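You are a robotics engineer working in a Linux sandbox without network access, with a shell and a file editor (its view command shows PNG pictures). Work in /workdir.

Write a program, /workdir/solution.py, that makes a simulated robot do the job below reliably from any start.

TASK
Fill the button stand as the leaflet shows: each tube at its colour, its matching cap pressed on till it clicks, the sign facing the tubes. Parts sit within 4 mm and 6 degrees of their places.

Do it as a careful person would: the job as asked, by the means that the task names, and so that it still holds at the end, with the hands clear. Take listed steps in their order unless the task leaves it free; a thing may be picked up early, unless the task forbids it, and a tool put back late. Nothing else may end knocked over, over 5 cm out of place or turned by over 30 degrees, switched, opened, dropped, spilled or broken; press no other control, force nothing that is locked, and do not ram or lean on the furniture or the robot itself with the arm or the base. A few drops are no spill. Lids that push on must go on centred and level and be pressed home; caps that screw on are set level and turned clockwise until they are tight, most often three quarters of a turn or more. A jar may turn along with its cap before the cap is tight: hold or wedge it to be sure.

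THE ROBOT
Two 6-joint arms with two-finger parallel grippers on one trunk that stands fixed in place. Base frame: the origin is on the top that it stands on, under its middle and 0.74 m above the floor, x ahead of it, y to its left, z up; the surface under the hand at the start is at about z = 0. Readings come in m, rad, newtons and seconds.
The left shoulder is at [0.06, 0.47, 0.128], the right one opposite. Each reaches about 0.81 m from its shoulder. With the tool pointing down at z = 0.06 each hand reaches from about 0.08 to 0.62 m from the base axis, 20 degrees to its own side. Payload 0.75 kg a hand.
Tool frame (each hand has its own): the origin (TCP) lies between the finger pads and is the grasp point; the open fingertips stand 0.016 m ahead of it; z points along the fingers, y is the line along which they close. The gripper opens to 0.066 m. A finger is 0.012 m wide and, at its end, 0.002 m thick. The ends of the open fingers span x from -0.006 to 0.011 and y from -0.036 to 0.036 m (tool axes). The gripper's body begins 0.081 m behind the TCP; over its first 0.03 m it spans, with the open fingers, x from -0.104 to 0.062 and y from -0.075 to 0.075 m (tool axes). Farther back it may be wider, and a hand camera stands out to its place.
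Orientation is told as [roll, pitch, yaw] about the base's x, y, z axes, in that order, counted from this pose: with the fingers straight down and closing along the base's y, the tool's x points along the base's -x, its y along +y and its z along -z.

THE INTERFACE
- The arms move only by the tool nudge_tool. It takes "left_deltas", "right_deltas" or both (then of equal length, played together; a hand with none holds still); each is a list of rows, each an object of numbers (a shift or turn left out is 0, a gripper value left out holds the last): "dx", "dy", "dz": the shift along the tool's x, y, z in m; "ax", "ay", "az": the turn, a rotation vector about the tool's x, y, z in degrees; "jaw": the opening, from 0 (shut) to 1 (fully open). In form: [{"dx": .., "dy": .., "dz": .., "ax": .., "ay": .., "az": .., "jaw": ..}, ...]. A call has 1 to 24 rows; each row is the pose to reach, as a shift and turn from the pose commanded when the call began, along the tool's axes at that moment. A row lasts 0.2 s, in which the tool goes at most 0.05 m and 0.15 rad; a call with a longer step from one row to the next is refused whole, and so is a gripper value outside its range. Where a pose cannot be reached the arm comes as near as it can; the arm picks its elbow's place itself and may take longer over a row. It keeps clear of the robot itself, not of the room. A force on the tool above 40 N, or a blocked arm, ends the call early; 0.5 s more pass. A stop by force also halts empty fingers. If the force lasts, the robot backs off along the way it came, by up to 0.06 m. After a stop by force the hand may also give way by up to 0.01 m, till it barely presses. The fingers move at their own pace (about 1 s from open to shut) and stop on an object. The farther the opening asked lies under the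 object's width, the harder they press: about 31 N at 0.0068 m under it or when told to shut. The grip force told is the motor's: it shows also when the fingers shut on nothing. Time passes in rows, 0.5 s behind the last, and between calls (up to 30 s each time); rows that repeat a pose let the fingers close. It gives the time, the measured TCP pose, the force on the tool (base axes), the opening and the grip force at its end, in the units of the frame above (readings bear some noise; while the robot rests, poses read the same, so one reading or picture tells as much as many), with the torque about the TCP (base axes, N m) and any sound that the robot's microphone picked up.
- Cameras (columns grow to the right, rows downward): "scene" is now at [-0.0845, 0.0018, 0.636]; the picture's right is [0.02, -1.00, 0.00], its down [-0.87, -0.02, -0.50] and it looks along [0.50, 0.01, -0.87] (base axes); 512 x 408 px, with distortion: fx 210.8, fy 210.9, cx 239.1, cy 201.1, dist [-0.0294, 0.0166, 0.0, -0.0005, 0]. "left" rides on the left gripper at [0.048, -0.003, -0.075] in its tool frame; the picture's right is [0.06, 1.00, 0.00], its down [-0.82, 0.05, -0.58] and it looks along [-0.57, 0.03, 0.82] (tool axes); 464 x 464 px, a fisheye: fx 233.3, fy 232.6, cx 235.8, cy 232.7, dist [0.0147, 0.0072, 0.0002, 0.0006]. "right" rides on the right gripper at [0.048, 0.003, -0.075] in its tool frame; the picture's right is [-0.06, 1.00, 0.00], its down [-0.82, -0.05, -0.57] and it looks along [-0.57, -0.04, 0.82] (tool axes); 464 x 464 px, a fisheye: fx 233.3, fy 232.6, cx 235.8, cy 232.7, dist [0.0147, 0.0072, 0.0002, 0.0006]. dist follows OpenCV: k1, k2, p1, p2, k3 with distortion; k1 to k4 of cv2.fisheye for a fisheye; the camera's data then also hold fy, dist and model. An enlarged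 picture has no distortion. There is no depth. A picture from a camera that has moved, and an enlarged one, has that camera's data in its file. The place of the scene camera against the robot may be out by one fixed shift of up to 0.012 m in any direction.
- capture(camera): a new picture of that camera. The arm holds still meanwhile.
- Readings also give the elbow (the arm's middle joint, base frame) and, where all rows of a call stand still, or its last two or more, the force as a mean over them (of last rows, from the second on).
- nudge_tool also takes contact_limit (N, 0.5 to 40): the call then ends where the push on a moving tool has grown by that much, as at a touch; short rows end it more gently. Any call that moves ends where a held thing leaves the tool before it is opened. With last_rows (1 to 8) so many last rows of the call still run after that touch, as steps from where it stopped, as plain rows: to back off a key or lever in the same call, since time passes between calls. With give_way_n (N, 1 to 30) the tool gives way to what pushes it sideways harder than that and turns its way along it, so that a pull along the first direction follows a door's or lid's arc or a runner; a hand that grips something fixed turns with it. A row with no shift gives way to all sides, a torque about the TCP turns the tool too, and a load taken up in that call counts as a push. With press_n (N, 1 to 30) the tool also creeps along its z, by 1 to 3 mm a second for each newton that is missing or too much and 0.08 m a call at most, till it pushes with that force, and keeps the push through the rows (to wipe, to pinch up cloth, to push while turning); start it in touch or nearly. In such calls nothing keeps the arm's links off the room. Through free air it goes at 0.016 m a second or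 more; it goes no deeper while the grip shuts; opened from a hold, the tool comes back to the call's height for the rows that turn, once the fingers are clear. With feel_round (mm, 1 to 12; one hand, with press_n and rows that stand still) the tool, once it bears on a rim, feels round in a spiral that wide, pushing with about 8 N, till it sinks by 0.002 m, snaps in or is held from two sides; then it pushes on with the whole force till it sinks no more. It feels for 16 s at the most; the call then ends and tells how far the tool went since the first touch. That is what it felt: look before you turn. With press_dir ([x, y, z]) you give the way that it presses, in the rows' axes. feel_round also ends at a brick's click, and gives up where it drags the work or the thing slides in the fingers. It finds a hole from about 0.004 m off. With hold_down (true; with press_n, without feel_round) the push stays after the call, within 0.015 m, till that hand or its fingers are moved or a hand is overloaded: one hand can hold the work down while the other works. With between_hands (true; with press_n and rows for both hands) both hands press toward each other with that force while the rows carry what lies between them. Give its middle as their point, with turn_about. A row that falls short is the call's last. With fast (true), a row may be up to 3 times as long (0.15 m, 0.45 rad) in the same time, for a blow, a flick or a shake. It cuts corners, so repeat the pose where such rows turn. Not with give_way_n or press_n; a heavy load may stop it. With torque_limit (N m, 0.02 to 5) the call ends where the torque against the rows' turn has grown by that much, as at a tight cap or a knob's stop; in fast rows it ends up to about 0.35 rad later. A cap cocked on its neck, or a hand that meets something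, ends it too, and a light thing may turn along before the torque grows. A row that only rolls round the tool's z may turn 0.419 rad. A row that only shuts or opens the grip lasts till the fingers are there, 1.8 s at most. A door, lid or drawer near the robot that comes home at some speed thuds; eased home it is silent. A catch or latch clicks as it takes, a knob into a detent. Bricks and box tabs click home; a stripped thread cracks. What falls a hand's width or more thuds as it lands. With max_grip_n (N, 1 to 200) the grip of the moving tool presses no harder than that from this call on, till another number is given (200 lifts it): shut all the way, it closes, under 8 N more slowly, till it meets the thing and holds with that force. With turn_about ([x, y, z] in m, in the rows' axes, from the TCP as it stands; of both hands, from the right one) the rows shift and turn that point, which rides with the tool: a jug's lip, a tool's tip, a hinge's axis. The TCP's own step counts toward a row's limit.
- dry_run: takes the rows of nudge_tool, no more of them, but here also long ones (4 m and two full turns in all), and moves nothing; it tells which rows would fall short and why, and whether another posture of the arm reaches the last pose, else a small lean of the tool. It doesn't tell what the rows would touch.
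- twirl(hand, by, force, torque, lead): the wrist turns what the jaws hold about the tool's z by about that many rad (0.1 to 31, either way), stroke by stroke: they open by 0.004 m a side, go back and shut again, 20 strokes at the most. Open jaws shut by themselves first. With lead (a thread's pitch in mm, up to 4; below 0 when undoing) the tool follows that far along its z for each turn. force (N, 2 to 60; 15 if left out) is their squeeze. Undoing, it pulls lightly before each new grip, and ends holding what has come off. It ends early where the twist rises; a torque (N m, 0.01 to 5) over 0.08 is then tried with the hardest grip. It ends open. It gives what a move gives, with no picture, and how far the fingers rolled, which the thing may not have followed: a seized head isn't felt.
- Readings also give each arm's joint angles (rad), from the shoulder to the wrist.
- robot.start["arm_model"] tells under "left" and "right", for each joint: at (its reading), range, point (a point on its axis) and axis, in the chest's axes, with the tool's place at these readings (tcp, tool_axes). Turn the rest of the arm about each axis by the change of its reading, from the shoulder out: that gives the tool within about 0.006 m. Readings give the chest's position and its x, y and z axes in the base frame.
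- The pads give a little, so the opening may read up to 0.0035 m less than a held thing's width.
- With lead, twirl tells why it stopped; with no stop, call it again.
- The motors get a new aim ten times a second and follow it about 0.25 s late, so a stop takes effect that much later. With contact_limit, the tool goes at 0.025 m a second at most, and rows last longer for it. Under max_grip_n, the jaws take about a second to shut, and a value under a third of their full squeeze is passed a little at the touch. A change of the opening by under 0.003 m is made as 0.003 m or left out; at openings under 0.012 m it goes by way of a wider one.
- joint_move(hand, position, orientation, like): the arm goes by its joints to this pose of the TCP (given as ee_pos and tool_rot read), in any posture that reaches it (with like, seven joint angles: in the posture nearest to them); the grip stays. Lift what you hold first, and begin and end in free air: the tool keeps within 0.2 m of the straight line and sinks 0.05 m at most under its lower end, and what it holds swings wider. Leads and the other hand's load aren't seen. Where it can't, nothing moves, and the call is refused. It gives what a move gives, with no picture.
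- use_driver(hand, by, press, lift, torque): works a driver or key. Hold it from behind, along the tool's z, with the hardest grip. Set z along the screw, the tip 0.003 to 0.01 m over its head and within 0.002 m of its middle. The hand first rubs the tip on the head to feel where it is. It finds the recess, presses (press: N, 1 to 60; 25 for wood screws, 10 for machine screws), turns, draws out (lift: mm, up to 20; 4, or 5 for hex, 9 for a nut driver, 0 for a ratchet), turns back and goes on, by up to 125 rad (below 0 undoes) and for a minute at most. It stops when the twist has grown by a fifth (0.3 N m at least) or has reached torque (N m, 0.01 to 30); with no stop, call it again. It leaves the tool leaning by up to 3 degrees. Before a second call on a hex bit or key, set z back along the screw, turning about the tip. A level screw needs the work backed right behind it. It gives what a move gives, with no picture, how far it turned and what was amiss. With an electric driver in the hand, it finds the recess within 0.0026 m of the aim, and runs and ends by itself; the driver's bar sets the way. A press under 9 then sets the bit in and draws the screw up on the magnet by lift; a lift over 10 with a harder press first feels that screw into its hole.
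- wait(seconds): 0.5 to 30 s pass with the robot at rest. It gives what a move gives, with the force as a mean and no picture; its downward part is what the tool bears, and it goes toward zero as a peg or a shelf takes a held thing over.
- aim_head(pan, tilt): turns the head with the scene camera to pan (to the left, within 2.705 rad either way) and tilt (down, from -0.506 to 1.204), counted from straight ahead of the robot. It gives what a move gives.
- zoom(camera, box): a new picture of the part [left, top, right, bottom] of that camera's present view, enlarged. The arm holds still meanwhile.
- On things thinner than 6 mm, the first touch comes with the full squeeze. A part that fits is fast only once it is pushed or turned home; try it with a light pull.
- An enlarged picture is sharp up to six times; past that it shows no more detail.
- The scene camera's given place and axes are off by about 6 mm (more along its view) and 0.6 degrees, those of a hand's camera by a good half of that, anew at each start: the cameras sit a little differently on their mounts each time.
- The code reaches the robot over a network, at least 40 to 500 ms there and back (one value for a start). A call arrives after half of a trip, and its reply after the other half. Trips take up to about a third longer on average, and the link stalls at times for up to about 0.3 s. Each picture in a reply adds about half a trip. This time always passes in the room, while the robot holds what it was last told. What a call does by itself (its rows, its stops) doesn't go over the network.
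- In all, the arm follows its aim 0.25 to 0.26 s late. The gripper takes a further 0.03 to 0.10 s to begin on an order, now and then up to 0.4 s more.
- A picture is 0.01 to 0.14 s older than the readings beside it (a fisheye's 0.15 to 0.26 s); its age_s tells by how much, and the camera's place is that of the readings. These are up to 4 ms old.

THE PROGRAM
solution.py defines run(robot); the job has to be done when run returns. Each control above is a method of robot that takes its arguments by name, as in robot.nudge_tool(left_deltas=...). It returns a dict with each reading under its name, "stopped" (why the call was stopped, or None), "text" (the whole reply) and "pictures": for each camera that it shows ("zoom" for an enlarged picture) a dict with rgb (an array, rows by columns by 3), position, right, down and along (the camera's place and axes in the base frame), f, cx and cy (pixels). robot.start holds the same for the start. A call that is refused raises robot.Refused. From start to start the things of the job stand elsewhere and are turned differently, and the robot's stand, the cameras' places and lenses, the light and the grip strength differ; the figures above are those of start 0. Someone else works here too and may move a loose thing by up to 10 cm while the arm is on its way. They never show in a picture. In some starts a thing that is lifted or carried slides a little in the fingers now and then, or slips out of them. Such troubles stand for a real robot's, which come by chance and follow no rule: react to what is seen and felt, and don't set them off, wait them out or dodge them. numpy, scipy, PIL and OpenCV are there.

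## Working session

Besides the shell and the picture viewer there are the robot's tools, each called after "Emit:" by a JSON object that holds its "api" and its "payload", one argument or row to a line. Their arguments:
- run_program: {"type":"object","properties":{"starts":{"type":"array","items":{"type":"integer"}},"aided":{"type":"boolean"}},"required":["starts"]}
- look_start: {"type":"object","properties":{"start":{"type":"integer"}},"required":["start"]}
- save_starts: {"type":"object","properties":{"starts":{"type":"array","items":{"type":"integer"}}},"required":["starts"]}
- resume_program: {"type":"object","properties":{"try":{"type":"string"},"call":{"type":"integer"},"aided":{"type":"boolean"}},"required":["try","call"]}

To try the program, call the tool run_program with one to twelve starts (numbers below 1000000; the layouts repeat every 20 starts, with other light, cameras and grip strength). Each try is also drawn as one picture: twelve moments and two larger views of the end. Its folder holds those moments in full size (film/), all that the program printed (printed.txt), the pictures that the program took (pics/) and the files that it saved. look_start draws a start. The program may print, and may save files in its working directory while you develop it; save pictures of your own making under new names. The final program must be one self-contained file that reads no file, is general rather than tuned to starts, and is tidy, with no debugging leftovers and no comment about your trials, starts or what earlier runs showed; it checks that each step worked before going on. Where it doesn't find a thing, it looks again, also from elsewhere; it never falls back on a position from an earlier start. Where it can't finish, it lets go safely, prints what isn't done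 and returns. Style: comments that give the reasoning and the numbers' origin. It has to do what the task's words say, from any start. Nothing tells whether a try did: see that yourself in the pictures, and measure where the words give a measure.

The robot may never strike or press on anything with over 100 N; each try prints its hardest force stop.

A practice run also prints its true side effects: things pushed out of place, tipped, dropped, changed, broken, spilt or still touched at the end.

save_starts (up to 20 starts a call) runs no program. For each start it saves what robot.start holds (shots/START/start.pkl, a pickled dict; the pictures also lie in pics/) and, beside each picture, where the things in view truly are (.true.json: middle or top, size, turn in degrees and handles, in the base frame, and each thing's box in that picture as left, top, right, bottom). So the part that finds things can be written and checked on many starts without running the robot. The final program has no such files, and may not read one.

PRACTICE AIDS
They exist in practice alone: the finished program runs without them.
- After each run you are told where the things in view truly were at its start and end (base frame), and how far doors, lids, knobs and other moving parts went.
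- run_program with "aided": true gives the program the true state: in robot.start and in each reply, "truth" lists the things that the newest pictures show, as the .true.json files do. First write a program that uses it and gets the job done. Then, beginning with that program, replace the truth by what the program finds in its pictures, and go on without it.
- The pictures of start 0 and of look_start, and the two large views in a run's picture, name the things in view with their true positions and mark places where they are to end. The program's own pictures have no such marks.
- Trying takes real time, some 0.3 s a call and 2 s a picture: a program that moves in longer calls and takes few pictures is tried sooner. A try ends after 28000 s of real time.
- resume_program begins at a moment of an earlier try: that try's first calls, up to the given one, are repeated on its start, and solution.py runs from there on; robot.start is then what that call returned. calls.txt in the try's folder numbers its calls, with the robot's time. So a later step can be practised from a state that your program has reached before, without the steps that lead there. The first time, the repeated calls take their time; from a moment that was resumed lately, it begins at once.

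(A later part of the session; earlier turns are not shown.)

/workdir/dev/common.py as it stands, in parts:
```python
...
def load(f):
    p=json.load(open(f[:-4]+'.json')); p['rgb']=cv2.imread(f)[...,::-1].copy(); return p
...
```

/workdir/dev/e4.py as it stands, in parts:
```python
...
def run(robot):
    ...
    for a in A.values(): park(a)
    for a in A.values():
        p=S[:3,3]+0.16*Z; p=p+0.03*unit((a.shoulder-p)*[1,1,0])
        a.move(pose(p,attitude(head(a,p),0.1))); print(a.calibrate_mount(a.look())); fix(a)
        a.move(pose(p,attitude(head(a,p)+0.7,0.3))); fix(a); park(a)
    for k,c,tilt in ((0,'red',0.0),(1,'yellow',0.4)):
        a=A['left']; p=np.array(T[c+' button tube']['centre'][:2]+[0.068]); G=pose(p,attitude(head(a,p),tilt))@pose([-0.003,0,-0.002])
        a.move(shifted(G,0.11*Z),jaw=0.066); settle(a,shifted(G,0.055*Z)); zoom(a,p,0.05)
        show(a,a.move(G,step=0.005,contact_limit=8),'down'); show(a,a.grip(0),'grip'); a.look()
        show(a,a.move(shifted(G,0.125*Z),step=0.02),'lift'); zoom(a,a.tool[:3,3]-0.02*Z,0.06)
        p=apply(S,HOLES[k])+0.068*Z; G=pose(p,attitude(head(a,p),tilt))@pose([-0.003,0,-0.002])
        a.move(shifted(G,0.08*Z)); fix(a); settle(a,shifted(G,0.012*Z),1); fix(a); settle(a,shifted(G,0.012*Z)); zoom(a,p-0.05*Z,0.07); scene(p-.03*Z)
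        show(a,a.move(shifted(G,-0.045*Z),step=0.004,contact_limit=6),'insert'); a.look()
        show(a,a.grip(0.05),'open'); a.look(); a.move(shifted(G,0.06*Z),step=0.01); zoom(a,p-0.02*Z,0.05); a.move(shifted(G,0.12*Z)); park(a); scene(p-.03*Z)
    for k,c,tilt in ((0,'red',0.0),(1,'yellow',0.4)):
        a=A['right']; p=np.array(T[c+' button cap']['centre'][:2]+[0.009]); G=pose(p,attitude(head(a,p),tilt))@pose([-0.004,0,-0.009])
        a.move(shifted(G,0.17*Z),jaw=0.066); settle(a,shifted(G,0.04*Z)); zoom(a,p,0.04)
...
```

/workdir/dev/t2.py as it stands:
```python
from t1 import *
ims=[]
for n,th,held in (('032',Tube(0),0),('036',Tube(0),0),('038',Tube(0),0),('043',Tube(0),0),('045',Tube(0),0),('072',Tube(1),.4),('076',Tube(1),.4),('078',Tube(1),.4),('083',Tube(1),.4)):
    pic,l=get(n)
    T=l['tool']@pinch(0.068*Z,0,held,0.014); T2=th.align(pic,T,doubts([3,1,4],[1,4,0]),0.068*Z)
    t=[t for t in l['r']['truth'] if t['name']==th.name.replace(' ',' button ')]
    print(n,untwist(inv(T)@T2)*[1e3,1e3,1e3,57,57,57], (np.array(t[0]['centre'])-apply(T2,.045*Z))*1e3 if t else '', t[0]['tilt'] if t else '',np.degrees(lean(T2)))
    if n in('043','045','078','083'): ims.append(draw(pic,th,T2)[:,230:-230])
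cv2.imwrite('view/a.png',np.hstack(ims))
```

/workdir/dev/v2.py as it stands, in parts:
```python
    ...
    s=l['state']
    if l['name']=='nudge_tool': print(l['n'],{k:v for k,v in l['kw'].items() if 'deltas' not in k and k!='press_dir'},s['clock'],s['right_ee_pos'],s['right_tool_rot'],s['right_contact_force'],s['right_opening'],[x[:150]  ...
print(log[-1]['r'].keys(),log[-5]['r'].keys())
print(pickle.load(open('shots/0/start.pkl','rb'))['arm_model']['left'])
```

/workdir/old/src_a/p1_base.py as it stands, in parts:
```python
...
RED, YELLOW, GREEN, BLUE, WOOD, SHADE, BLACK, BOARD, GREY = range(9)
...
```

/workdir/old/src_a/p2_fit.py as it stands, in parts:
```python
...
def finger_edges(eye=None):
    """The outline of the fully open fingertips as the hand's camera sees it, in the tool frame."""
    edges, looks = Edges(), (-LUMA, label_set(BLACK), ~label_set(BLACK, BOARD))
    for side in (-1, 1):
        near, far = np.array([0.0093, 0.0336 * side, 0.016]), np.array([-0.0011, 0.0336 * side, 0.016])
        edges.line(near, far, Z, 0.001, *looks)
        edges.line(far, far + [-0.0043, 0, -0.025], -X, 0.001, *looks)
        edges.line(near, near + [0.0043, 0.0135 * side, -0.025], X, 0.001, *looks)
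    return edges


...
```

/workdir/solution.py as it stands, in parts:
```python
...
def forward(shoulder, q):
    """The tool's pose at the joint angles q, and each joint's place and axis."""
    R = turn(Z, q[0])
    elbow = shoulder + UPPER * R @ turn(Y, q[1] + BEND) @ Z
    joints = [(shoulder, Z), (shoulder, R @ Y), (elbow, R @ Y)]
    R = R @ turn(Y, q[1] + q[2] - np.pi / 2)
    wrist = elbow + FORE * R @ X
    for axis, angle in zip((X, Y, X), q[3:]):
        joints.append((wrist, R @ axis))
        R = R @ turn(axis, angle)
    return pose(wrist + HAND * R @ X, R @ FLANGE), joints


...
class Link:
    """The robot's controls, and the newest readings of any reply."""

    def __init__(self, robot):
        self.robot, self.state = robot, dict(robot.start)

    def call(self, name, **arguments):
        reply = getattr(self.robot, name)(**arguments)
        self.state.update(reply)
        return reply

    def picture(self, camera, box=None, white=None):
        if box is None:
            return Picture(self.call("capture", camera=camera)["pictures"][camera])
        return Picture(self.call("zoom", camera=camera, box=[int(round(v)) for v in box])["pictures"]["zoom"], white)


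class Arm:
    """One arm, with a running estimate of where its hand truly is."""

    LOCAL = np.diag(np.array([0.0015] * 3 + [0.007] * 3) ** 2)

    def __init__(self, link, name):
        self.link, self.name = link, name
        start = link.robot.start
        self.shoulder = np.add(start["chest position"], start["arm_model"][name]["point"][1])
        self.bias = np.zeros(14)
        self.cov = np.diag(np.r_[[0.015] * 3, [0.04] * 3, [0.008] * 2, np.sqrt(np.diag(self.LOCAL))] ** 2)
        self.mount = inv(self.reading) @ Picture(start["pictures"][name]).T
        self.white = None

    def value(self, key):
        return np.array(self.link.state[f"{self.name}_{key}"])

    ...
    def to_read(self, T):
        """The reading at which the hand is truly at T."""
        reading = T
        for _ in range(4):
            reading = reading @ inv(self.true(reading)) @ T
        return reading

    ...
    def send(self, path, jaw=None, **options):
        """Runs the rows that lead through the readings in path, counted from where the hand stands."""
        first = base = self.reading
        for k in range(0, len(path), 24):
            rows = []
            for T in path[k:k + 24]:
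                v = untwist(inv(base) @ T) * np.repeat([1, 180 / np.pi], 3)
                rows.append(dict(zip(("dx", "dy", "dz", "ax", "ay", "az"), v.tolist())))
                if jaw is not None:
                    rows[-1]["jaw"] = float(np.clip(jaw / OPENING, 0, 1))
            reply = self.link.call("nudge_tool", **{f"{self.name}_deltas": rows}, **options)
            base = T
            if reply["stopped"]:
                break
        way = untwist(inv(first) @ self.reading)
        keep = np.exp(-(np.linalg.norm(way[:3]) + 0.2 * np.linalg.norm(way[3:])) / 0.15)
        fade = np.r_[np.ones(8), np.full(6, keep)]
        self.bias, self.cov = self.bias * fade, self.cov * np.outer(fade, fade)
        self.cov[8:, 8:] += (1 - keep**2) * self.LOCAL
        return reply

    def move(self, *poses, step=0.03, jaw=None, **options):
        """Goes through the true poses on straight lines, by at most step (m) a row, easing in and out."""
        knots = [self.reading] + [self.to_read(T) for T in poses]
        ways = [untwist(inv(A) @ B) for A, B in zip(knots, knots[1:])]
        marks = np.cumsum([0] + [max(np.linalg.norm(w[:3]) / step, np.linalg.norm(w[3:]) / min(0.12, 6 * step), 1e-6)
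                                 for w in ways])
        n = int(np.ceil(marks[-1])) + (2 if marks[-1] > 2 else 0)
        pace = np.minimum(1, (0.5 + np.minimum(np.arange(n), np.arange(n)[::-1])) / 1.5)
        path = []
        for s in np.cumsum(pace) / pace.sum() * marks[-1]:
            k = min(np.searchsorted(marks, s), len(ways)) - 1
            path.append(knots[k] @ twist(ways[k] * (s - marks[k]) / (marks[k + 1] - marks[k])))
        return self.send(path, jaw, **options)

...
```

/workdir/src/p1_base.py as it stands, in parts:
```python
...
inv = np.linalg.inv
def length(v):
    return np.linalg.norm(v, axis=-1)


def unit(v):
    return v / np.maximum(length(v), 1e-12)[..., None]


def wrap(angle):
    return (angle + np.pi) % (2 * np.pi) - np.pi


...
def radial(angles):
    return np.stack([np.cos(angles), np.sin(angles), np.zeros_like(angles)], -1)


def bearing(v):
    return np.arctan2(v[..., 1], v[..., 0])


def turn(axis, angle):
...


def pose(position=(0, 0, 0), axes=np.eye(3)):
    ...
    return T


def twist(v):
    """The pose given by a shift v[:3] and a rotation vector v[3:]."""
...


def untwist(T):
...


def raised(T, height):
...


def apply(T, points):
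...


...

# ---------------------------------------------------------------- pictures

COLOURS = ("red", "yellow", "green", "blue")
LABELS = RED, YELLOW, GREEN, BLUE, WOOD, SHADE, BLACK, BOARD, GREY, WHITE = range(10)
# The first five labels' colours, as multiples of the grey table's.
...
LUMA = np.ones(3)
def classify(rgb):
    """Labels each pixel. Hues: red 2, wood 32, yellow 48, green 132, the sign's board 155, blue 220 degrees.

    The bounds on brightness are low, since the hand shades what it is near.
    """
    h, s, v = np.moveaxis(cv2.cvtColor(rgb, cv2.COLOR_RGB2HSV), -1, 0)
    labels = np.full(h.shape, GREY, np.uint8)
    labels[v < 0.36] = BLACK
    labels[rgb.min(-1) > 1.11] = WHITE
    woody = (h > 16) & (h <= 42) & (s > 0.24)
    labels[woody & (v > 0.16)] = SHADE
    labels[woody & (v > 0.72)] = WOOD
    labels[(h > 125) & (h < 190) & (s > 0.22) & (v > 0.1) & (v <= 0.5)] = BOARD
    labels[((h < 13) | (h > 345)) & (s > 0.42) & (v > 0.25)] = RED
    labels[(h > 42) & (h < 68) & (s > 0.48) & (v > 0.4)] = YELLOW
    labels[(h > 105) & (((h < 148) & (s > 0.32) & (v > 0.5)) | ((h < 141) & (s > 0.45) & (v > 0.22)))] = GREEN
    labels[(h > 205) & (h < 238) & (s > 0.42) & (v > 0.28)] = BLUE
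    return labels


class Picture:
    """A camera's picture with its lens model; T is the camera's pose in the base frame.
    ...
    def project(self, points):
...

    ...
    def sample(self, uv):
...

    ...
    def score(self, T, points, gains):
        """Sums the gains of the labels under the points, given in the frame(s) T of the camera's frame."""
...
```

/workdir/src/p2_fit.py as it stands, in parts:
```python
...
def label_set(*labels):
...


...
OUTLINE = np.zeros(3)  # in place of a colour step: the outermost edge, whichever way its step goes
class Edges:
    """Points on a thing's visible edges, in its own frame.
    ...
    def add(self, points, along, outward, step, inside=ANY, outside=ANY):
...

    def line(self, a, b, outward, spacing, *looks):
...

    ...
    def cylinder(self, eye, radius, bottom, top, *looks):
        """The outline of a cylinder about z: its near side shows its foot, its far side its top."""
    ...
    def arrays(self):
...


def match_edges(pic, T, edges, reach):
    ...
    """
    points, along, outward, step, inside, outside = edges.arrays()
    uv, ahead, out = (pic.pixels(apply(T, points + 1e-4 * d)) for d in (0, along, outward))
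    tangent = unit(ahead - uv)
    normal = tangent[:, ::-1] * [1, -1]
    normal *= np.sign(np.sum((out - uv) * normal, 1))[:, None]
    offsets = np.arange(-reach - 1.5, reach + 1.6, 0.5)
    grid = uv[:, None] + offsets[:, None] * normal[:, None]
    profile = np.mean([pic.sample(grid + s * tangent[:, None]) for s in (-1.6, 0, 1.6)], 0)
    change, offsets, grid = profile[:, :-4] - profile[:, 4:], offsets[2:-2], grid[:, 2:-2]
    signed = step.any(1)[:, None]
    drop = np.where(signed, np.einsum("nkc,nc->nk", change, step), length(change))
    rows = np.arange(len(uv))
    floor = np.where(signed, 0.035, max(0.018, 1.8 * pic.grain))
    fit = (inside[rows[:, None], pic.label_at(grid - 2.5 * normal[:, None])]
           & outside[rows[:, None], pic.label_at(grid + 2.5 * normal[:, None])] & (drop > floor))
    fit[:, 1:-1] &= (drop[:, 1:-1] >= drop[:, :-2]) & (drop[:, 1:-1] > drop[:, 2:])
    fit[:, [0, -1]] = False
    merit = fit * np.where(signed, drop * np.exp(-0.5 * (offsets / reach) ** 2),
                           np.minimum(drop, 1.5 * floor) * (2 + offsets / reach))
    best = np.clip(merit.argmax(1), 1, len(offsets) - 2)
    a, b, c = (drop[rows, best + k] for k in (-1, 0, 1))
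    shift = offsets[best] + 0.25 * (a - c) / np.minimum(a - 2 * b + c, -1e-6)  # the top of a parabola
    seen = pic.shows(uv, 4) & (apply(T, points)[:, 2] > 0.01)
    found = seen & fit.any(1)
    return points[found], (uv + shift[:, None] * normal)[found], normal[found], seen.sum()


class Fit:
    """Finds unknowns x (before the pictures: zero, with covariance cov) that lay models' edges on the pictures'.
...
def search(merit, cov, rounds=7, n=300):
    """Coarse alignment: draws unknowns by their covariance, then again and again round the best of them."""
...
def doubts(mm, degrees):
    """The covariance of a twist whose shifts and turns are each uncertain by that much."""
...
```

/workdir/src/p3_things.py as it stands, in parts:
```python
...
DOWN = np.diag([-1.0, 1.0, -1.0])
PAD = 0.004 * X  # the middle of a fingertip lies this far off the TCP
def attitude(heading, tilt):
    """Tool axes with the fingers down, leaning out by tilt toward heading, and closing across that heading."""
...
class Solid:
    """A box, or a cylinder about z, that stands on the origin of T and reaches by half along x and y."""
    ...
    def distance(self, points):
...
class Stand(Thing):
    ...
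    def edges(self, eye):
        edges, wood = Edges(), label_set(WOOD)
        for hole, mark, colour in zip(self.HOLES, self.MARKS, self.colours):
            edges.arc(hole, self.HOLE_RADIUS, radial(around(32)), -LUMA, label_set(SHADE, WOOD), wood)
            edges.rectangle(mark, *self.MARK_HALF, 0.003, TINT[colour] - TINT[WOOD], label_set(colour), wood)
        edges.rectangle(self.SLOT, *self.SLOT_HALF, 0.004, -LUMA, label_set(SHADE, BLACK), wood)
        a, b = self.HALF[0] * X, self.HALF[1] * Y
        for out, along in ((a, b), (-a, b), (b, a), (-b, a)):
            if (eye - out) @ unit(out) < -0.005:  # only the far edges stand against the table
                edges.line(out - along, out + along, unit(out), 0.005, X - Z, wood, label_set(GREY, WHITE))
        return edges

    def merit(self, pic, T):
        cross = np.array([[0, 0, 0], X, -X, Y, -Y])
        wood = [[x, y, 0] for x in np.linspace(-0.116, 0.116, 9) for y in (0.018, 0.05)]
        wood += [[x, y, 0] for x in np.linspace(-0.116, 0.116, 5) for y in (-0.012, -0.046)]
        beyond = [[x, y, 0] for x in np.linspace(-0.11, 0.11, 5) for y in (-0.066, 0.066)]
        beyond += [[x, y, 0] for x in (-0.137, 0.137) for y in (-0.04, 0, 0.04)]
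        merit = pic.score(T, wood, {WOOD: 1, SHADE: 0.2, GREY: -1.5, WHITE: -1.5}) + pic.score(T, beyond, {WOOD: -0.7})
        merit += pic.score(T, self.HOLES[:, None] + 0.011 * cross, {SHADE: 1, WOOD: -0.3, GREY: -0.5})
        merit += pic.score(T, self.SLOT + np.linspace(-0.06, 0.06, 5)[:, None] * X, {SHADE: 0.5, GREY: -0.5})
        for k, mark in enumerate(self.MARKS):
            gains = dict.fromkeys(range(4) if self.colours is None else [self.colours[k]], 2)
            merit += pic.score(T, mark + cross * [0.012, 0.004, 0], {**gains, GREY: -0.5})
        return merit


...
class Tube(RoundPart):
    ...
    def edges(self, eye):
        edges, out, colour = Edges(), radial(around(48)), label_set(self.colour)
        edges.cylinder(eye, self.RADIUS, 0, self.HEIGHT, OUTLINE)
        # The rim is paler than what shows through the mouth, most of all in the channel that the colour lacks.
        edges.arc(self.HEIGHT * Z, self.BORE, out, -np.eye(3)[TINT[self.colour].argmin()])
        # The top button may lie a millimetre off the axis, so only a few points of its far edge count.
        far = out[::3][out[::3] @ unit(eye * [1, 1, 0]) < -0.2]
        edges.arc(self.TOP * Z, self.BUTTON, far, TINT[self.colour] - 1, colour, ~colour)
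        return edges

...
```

View /workdir/view/a.png

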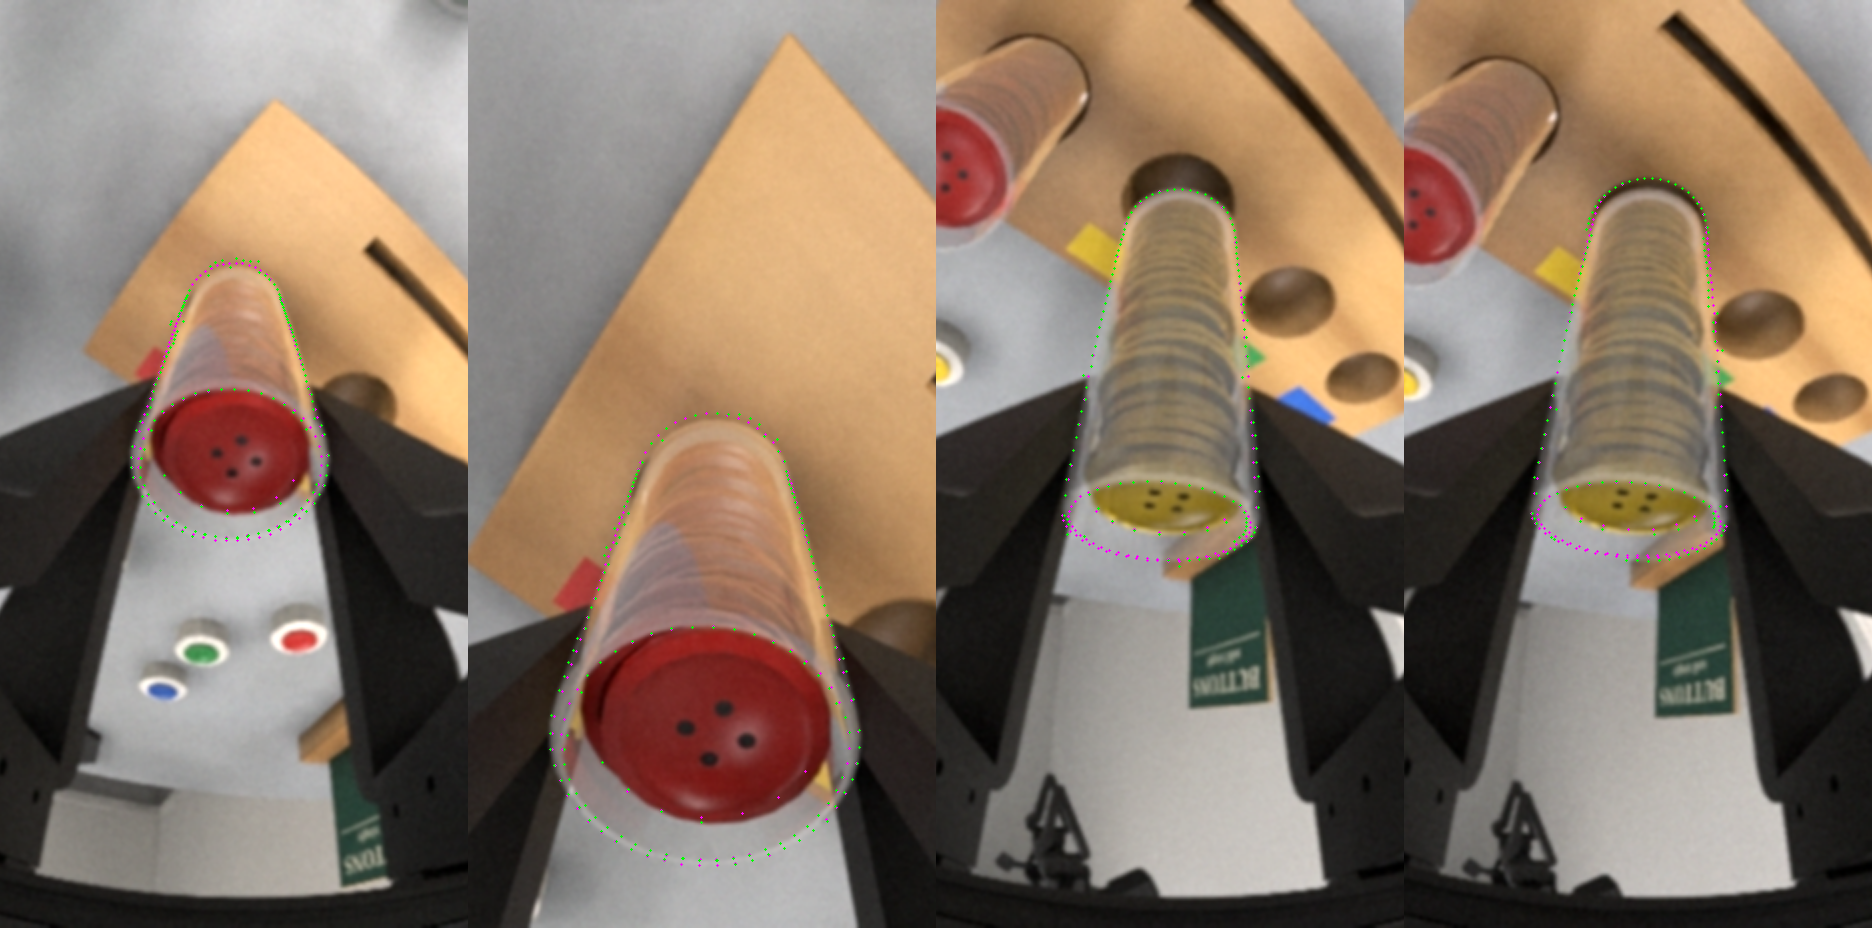

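```bash
cd /workdir; python3 - <<'E'
import re
def sub(f,a,b):
    s=open(f).read(); assert a in s,(f,a); open(f,'w').write(s.replace(a,b))
sub('src/p1_base.py','WOOD, SHADE, BLACK, BOARD, GREY, WHITE = range(10)','WOOD, SHADE, HOLLOW, BLACK, BOARD, GREY, WHITE = range(11)')
sub('src/p1_base.py','    labels[woody & (v > 0.16)] = SHADE\n','    labels[woody & (v > 0.16)] = HOLLOW\n    labels[woody & (v > 0.45)] = SHADE\n')
sub('src/p3_things.py','-LUMA, label_set(SHADE, WOOD), wood)','-LUMA, label_set(HOLLOW, SHADE, WOOD), wood)')
sub('src/p3_things.py','-LUMA, label_set(SHADE, BLACK), wood)','-LUMA, label_set(HOLLOW, SHADE, BLACK), wood)')
sub('src/p3_things.py','{SHADE: 1, WOOD: -0.3, GREY: -0.5}','{HOLLOW: 1, SHADE: 1, WOOD: -0.3, GREY: -0.5}')
sub('src/p3_things.py','{SHADE: 0.5, GREY: -0.5}','{HOLLOW: 0.5, SHADE: 0.5, GREY: -0.5}')
sub('src/p3_things.py','''        edges.cylinder(eye, self.RADIUS, 0, self.HEIGHT, OUTLINE)
        # The rim''','''        edges.cylinder(eye, self.RADIUS, 0, self.HEIGHT, OUTLINE, ~label_set(HOLLOW, BLACK))
        # The rim''')
sub('src/p2_fit.py','''    profile = np.mean([pic.sample(grid + s * tangent[:, None]) for s in (-1.6, 0, 1.6)], 0)
    change, offsets, grid = profile[:, :-4] - profile[:, 4:], offsets[2:-2], grid[:, 2:-2]
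    signed = step.any(1)[:, None]
''','''    signed = step.any(1)[:, None]
    stride = tangent * np.where(signed, 0.7, 1.4)  # faint outlines are averaged over a longer stretch
    profile = np.mean([pic.sample(grid + k * stride[:, None]) for k in range(-2, 3)], 0)
    change, offsets, grid = profile[:, :-4] - profile[:, 4:], offsets[2:-2], grid[:, 2:-2]
''')
sub('src/p2_fit.py','np.minimum(drop, 1.5 * floor) * (2 + offsets / reach))','np.minimum(drop, 2.2 * floor) * (2 + offsets / reach))')
sub('src/p2_fit.py','max(0.018, 1.8 * pic.grain)','max(0.016, 1.5 * pic.grain)')
E
python3 dev/t2.py
cat > src/p4_arm.py <<'E'

# ---------------------------------------------------------------- the arms

# Link lengths, the upper arm's offset angle and the joints' ranges, from robot.start["arm_model"]. The wrist is
# kept bent one way only, clear of the straight pose in which its two roll joints line up.
UPPER, FORE, HAND, BEND = 0.306, 0.300, 0.1997, 0.1974
LOWEST = np.array([-2.9, -1.7, 0.1, -2.9, 0.15, -2.95])
HIGHEST = np.array([2.9, 1.17, 3.0, 2.9, 2.12, 2.95])
REACH = 0.596  # from shoulder to wrist, a little short of the straight arm
FLANGE = turn(Y, np.pi / 2)
OPEN = 0.066


class Setback(Exception):
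    """A step didn't work; the job looks at the table again and goes on from what it finds."""


def forward(shoulder, q):
    """The tool's pose at the joint angles q, and each joint's place and axis."""
    R = turn(Z, q[0])
    elbow = shoulder + UPPER * R @ turn(Y, q[1] + BEND) @ Z
    joints = [(shoulder, Z), (shoulder, R @ Y), (elbow, R @ Y)]
    R = R @ turn(Y, q[1] + q[2] - np.pi / 2)
    wrist = elbow + FORE * R @ X
    for axis, angle in zip((X, Y, X), q[3:]):
        joints.append((wrist, R @ axis))
        R = R @ turn(axis, angle)
    return pose(wrist + HAND * R @ X, R @ FLANGE), joints


def wrist_of(T):
    return T[..., :3, 3] - HAND * T[..., :3, 2]


def backward(shoulder, T):
    """The joint angles for the tool's pose, with the elbow up."""
    w = wrist_of(T) - shoulder
    d = np.clip(length(w), 0.05, UPPER + FORE - 1e-5)
    rise = np.arctan2(w[..., 2], length(w[..., :2]))
    lift = np.pi / 2 - rise - np.arccos((UPPER**2 + d * d - FORE**2) / (2 * UPPER * d)) - BEND
    slope = np.arccos((FORE**2 + d * d - UPPER**2) / (2 * FORE * d)) - rise
    M = turn(Y, -slope) @ turn(Z, -bearing(w)) @ T[..., :3, :3] @ FLANGE.T
    return np.stack([bearing(w), lift, slope + np.pi / 2 - lift, np.arctan2(M[..., 1, 0], -M[..., 2, 0]),
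                     np.arccos(np.clip(M[..., 0, 0], -1, 1)), np.arctan2(M[..., 0, 1], M[..., 0, 2])], -1)


def finger_edges(eye=None):
    """The outline of the fully open fingertips as the hand's camera sees it, in the tool frame."""
    edges, looks = Edges(), (-LUMA, label_set(BLACK), ~label_set(BLACK, BOARD))
    for side in (-1, 1):
        near, far = np.array([0.0093, 0.0336 * side, 0.016]), np.array([-0.0011, 0.0336 * side, 0.016])
        edges.line(near, far, Z, 0.001, *looks)
        edges.line(far, far + [-0.0043, 0, -0.025], -X, 0.001, *looks)
        edges.line(near, near + [0.0043, 0.0135 * side, -0.025], X, 0.001, *looks)
    return edges


class Link:
    """The robot's controls, and the newest readings of any reply."""

    def __init__(self, robot):
        self.robot, self.state = robot, dict(robot.start)

    def call(self, name, **arguments):
        try:
            reply = getattr(self.robot, name)(**arguments)
        except self.robot.Refused as why:
            raise Setback(f"{name} was refused: {why}") from None
        self.state.update(reply)
        return reply

    def capture(self, camera):
        return Picture(self.call("capture", camera=camera)["pictures"][camera])

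    def zoom(self, camera, whole, points):
        """An enlarged picture of that part of the picture whole in which the points lie."""
        uv = np.clip(whole.project(points), 0, whole.size - 1)
        centre, half = (uv.max(0) + uv.min(0)) / 2, np.maximum(np.ptp(uv, axis=0) / 2, whole.size / 12)
        box = np.r_[np.maximum(centre - half, 0), np.minimum(centre + half, whole.size - 1)]
        pic = Picture(self.call("zoom", camera=camera, box=box.astype(int).tolist())["pictures"]["zoom"], whole.white)
        pic.T = whole.T
        return pic


class Arm:
    """One arm, with a running estimate of where its hand truly is.

    The readings are out by millimetres and degrees. A Kalman filter explains that by six joint offsets, a shift of
    the whole arm against the scene camera's frame, and a small rest that holds only near where it was seen.
    """

    LOCAL = doubts([1.5] * 3, [0.4] * 3)

    def __init__(self, link, name):
        self.link, self.name = link, name
        start = link.robot.start
        self.shoulder = np.add(start["chest position"], start["arm_model"][name]["point"][1])
        self.bias = np.zeros(14)
        self.cov = np.diag(np.r_[np.array([0.015] * 3 + [0.04] * 3 + [0.008] * 2) ** 2, np.diag(self.LOCAL)])
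        self.mount = inv(self.reading) @ Picture(start["pictures"][name]).T
        self.calibrated = False
        self.load = self.held = None  # the thing in the fingers, and its pose in the tool frame

    def value(self, key):
        return np.array(self.link.state[f"{self.name}_{key}"])

    @property
    def reading(self):
        return pose(self.value("ee_pos"), Rotation.from_euler("xyz", self.value("tool_rot")).as_matrix() @ DOWN)

    @property
    def tool(self):
        return self.true(self.reading)

    def true(self, reading):
        q = backward(self.shoulder, reading)
        bend = inv(forward(self.shoulder, q)[0]) @ forward(self.shoulder, q + self.bias[:6])[0]
        return pose([*self.bias[6:8], 0]) @ reading @ bend @ twist(self.bias[8:])

    def to_read(self, T):
        """The reading at which the hand is truly at T."""
        reading = T
        for _ in range(3):
            reading = reading @ inv(self.true(reading)) @ T
        return reading

    def slack(self, T):
        """How far within its reach the arm has the poses T, in metres; 0.1 rad of a joint counts as 0.01 m."""
        q = backward(self.shoulder, T)
        return np.minimum(REACH - length(wrist_of(T) - self.shoulder), 0.1 * np.minimum(q - LOWEST, HIGHEST - q).min(-1))

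    # ------------------------------------------------ seeing

    def look(self):
        pic = self.link.capture(self.name)
        pic.T = self.tool @ self.mount
        return pic

    def find_fingers(self, pic):
        """Corrects the camera's place on the hand by where it sees the open fingertips."""
        points, _, outward = finger_edges().arrays()[:3]

        def place(x):
            return inv(self.mount) @ twist(x)

        def merit(x):
            return sum(pic.score(place(x), points + 0.002 * side * outward, {BLACK: -0.3 * side}) for side in (-1, 1))

        cov = doubts([3] * 3, [0.3] * 3)
        fit = Fit([(pic, finger_edges, place)], cov, search(merit, cov), (4, 3, 2))
        if fit.share > 0.7:
            self.mount = inv(twist(fit.x)) @ self.mount
            pic.T = self.tool @ self.mount
        return fit.share > 0.7

    def find_itself(self, pic, stand):
        """Corrects the estimate of the hand's pose by where its camera sees the stand."""
        T, joints = forward(self.shoulder, backward(self.shoulder, self.reading) + self.bias[:6])
        R, seen = T[:3, :3], inv(self.tool) @ stand.T
        by_joint = np.array([np.r_[np.cross(axis, T[:3, 3] - point) @ R, axis @ R] for point, axis in joints]).T
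        H = np.hstack([by_joint, np.vstack([R.T[:, :2], np.zeros((3, 2))]), np.eye(6)])

        def place(x):
            return inv(twist(x) @ self.mount) @ seen

        for leeway in (0, 3):  # the second time, allowing that the stand has been nudged
            cov = self.cov.copy()
            cov[8:, 8:] += leeway**2 * self.LOCAL
            doubt = H @ cov @ H.T
            fit = Fit([(pic, stand.edges, place)], doubt, search(lambda x: stand.merit(pic, place(x)), doubt))
            if fit.hits >= stand.least_hits and fit.share > 0.3:
                gain = cov @ H.T @ inv(doubt)
                self.bias, self.cov = self.bias + gain @ fit.x, cov - gain @ (doubt - fit.cov) @ gain.T
                pic.T = self.tool @ self.mount
                return
        raise Setback(f"the {self.name} hand doesn't see the stand where it was")

    # ------------------------------------------------ moving

    def send(self, readings, jaw=None, **options):
        """Runs rows through the readings. They count from where the hand stands, not from its last command,
        so every move also makes good what the soft joints fell short by before."""
        first = base = self.reading
        for k in range(0, len(readings), 24):
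            rows = []
            for T in readings[k:k + 24]:
                v = untwist(inv(base) @ T) * np.repeat([1, 180 / np.pi], 3)
                rows.append(dict(zip(("dx", "dy", "dz", "ax", "ay", "az"), v.tolist())))
                if jaw is not None:
                    rows[-1]["jaw"] = float(np.clip(jaw / OPEN, 0, 1))
            reply, base = self.link.call("nudge_tool", **{f"{self.name}_deltas": rows}, **options), T
            if reply["stopped"]:
                break
        way = untwist(inv(first) @ self.reading)
        keep = np.exp(-(length(way[:3]) + 0.2 * length(way[3:])) / 0.15)
        fade = np.r_[np.ones(8), np.full(6, keep)]
        self.bias, self.cov = self.bias * fade, self.cov * np.outer(fade, fade)
        self.cov[8:, 8:] += (1 - keep**2) * self.LOCAL
        if self.load is not None and self.value("opening") < self.load.least_opening:
            lost, self.load = self.load, None
            raise Setback(f"the {lost.name} left the fingers")
        if reply["stopped"] and "contact_limit" not in options:
            raise Setback(f"the {self.name} arm was stopped: {reply['stopped']}")
        return reply

    def move(self, *poses, step=0.025, **options):
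        """Goes through the true poses on straight lines, by at most step (m) a row, easing in and out."""
        knots = [self.reading] + [self.to_read(T) for T in poses]
        ways = [untwist(inv(A) @ B) for A, B in zip(knots, knots[1:])]
        marks = np.cumsum([0] + [max(length(w[:3]) / step, length(w[3:]) / min(0.12, 6 * step), 1e-6) for w in ways])
        n = int(np.ceil(marks[-1])) + (2 if marks[-1] > 2 else 0)
        pace = np.minimum(1, (0.5 + np.minimum(np.arange(n), np.arange(n)[::-1])) / 1.5)
        readings = []
        for s in np.cumsum(pace) / pace.sum() * marks[-1]:
            k = min(np.searchsorted(marks, s), len(ways)) - 1
            readings.append(knots[k] @ twist(ways[k] * (s - marks[k]) / (marks[k + 1] - marks[k])))
        return self.send(readings, **options)

    def jaws(self, width):
        return self.send([self.reading], width)

    def settle(self, T, point, tolerance):
        """Brings the point of the tool frame to where the pose T has it, within the tolerance seen from above.

        Friction leaves each joint short on the side it came from. So the hand always ends by the same small loop,
        from above and from one side; the lag is then the same each time, and the next loop makes it good.
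        """
        side = np.cross(Z, unit((T[:3, 3] - self.shoulder) * [1, 1, 0]))
        for _ in range(4):
            self.move(pose(0.012 * Z + 0.008 * side) @ T, raised(T, 0.010), T, step=0.005)
            if length((apply(self.tool, point) - apply(T, point))[:2]) < tolerance:
                break

    def lower(self, depth, force, step=0.003):
        """Goes straight down by depth or till it bears on something with that force, and tells what was heard.

        Joint friction can also end such a move, so it goes on for as long as the hand still sinks.
        """
        goal, heard = self.tool[2, 3] - depth, ""
        for _ in range(5):
            before = self.tool
            reply = self.move(raised(before, goal - before[2, 3]), step=step, contact_limit=force)
            heard += reply["text"]
            if not reply["stopped"] or before[2, 3] - self.tool[2, 3] < 0.0015:
                break
        return heard

E
cat > src/p5_plan.py <<'E'

# ---------------------------------------------------------------- choosing grips and ways

TABLE = Solid(pose(-0.1 * Z), (2, 2), 0.1)
MAST = [Solid(pose(), (0.055, 0.055), 0.04, True), Solid(pose(-0.01 * X), (0.04, 0.04), 0.7, True)]


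def box_skin(low, high, spacing):
    axes = [np.linspace(a, b, int(np.ceil((b - a) / spacing)) + 1) for a, b in zip(low, high)]
    points = np.stack(np.meshgrid(*axes), -1).reshape(-1, 3)
    return points[np.any(np.isclose(points, low) | np.isclose(points, high), axis=1)]


# The gripper's body as the robot's data give it, its camera, and the wrist behind it.
BODY = np.concatenate([box_skin([-0.104, -0.075, -0.111], [0.062, 0.075, -0.081], 0.03),
                       box_skin([0.035, -0.02, -0.09], [0.064, 0.02, -0.062], 0.02),
                       box_skin([-0.06, -0.05, -0.23], [0.045, 0.05, -0.14], 0.05)])


def finger_skin(opening):
    """Points on the fingers: wedges that grow by 0.54 mm in thickness and 0.34 mm in width per mm from the tip."""
    return np.array([[PAD[0] + x * (0.006 + 0.17 * back), side * (opening / 2 + y * min(0.002 + 0.54 * back, 0.042)),
                      0.016 - back]
                     for back in (0, 0.01, 0.02, 0.032, 0.045, 0.06, 0.078)
                     for x in (-1, 0, 1) for y in (0, 1) for side in (-1, 1)])


def hand_skin(opening):
    return np.concatenate([finger_skin(opening), BODY])


def clearance(T, skin, solids):
    """The least distance from the points of the skin, in each of the frames T, to the solids (0.1 m at most)."""
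    points, least = apply(T, skin), np.full(len(T), 0.1)
    size = length(skin).max()
    for solid in solids:
        near = solid.distance(T[:, :3, 3]) < size + 0.05
        if near.any():
            least[near] = np.minimum(least[near], solid.distance(points[near]).min(-1))
    return least


def strain(margin, ample):
    """A cost that is zero for an ample margin, one for none, and infinite below that."""
    return np.where(margin < 0, np.inf, np.maximum(0, 1 - margin / ample) ** 2)


def stance_costs(arm, tools, rise, opening, solids):
    """How ill the arm can stand at each of the tool poses, and rise straight up from there by that much."""
    costs = strain(np.minimum(arm.slack(tools), arm.slack(raised(tools, rise))), 0.05)
    able = np.isfinite(costs)
    if able.any():
        skin, T = hand_skin(opening), tools[able]
        gap = np.min([clearance(raised(T, h), skin, solids) for h in (0, rise / 2, rise)], 0)
        roll = backward(arm.shoulder, T)[:, [3, 5]]
        costs[able] += 2 * strain(gap - 0.002, 0.016) + 0.03 * np.sum(roll**2, 1)
    return costs


def best_stances(arm, thing, T, grips, rise, opening, solids):
    """For each grip, the cost and the tool pose of the best turn in which the arm has the thing at T."""
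    tools = T @ thing.turns @ inv(grips)[:, None]
    costs = stance_costs(arm, tools.reshape(-1, 4, 4), rise, opening, solids).reshape(tools.shape[:2])
    return costs.min(1), tools[np.arange(len(grips)), costs.argmin(1)]


def chart(arm, T):
    """A tool pose as the wrist's bearing, distance and height from the shoulder, and the tool's heading and tilt.

    Straight lines in these terms stay within reach, and keep a held thing upright.
    """
    w, heading = wrist_of(T) - arm.shoulder, bearing(T[:3, 1]) - np.pi / 2
    return np.array([bearing(w), length(w[:2]), w[2], wrap(heading - bearing(w)),
                     np.arctan2(T[:3, 2] @ radial(heading), -T[2, 2])])


def unchart(arm, c):
    R = attitude(c[:, 0] + c[:, 3], c[:, 4])
    return pose(arm.shoulder + c[:, 1:2] * radial(c[:, 0]) + c[:, 2:3] * Z + HAND * R[..., 2], R)


def find_way(arm, goal, skin, solids, margin=0.025):
    """Tool poses that lead to the goal: the shortest of many ways over two corners that keeps the margin.

    Toward its ends, which may lie closer to things than that, the margin tapers off.
    """
    ends, scale = np.array([chart(arm, arm.tool), chart(arm, goal)]), np.array([0.45, 1, 1, 0.1, 0.2])
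    rng = np.random.default_rng(0)
    n = 400
    detours = rng.uniform([-0.35, -0.2, 0, -1.2, -0.3], [0.35, 0.08, 0.22, 1.2, 0.1], (n, 2, 5))
    detours *= rng.random((n, 2, 5)) < [0.35, 0.55, 0.9, 0.15, 0.1]
    detours[:n // 8, :, [0, 3, 4]] = detours[0] = 0
    corners = np.concatenate([np.tile(ends[:1], (n, 1, 1)), ends + detours, np.tile(ends[1:], (n, 1, 1))], 1)
    legs = length(np.diff(corners, axis=1) * scale) + 1e-6
    end_tools = unchart(arm, ends)
    end_gaps, end_slack = clearance(end_tools, skin, solids) - 0.003, min(0, arm.slack(end_tools).min() - 0.001)
    best, best_spare = None, -0.012
    for k in np.argsort(legs.sum(1)):
        marks = np.r_[0, np.cumsum(legs[k])]
        s = np.linspace(0, marks[-1], int(marks[-1] / 0.015) + 2)
        tools = unchart(arm, np.stack([np.interp(s, marks, c) for c in corners[k].T], 1))
        if arm.slack(tools).min() < end_slack:
            continue
        need = np.minimum(margin, np.minimum(end_gaps[0] + 0.15 * s, end_gaps[1] + 0.15 * s[::-1]))
        spare = (clearance(tools, skin, solids) - need).min()
        if spare > best_spare:
            best, best_spare = [*tools[1:-1], goal], spare
        if spare >= 0:
            break
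    if best is None:
        raise Setback(f"the {arm.name} arm has no free way")
    return best

E
```

```text
032 [-2.767  0.163 -1.391  0.138  0.273 -0.   ] [ 1.998 -2.384  0.536] 3 2.553431379520381
036 [-3.25   0.198 -1.359  0.156  0.521 -0.   ] [-0.158  0.725  0.951] 2 2.3276051420083688
038 [-3.234  0.131 -1.512  0.146  0.579 -0.   ] [0.054 0.87  1.045] 1 0.5345040153892743
043 [-2.528 -0.092 -5.3   -0.075  0.034 -0.   ] [0.395 0.481 0.699] 0 0.24386442778607145
045 [-2.466  0.297 -5.118  0.096 -0.016 -0.   ] [0.144 0.44  0.517] 0 0.2700419877794937
072 [-2.531  0.685 -0.372  1.104  0.161 -0.   ] [ 1.082 -2.19   0.711] 2 2.4496666734040344
076 [-3.462  0.666  0.051  0.751 -0.029  0.   ] [ 0.243 -1.059 -0.233] 2 2.336030437820123
078 [-3.577  0.633  0.14   0.752 -0.07   0.   ] [ 0.983 -0.167 -1.2  ] 1 1.0656228854904854
083 [-3.665  0.66   0.192  0.743 -0.078 -0.   ] [ 0.592  0.96  -1.037] 0 0.6772823411327541
```

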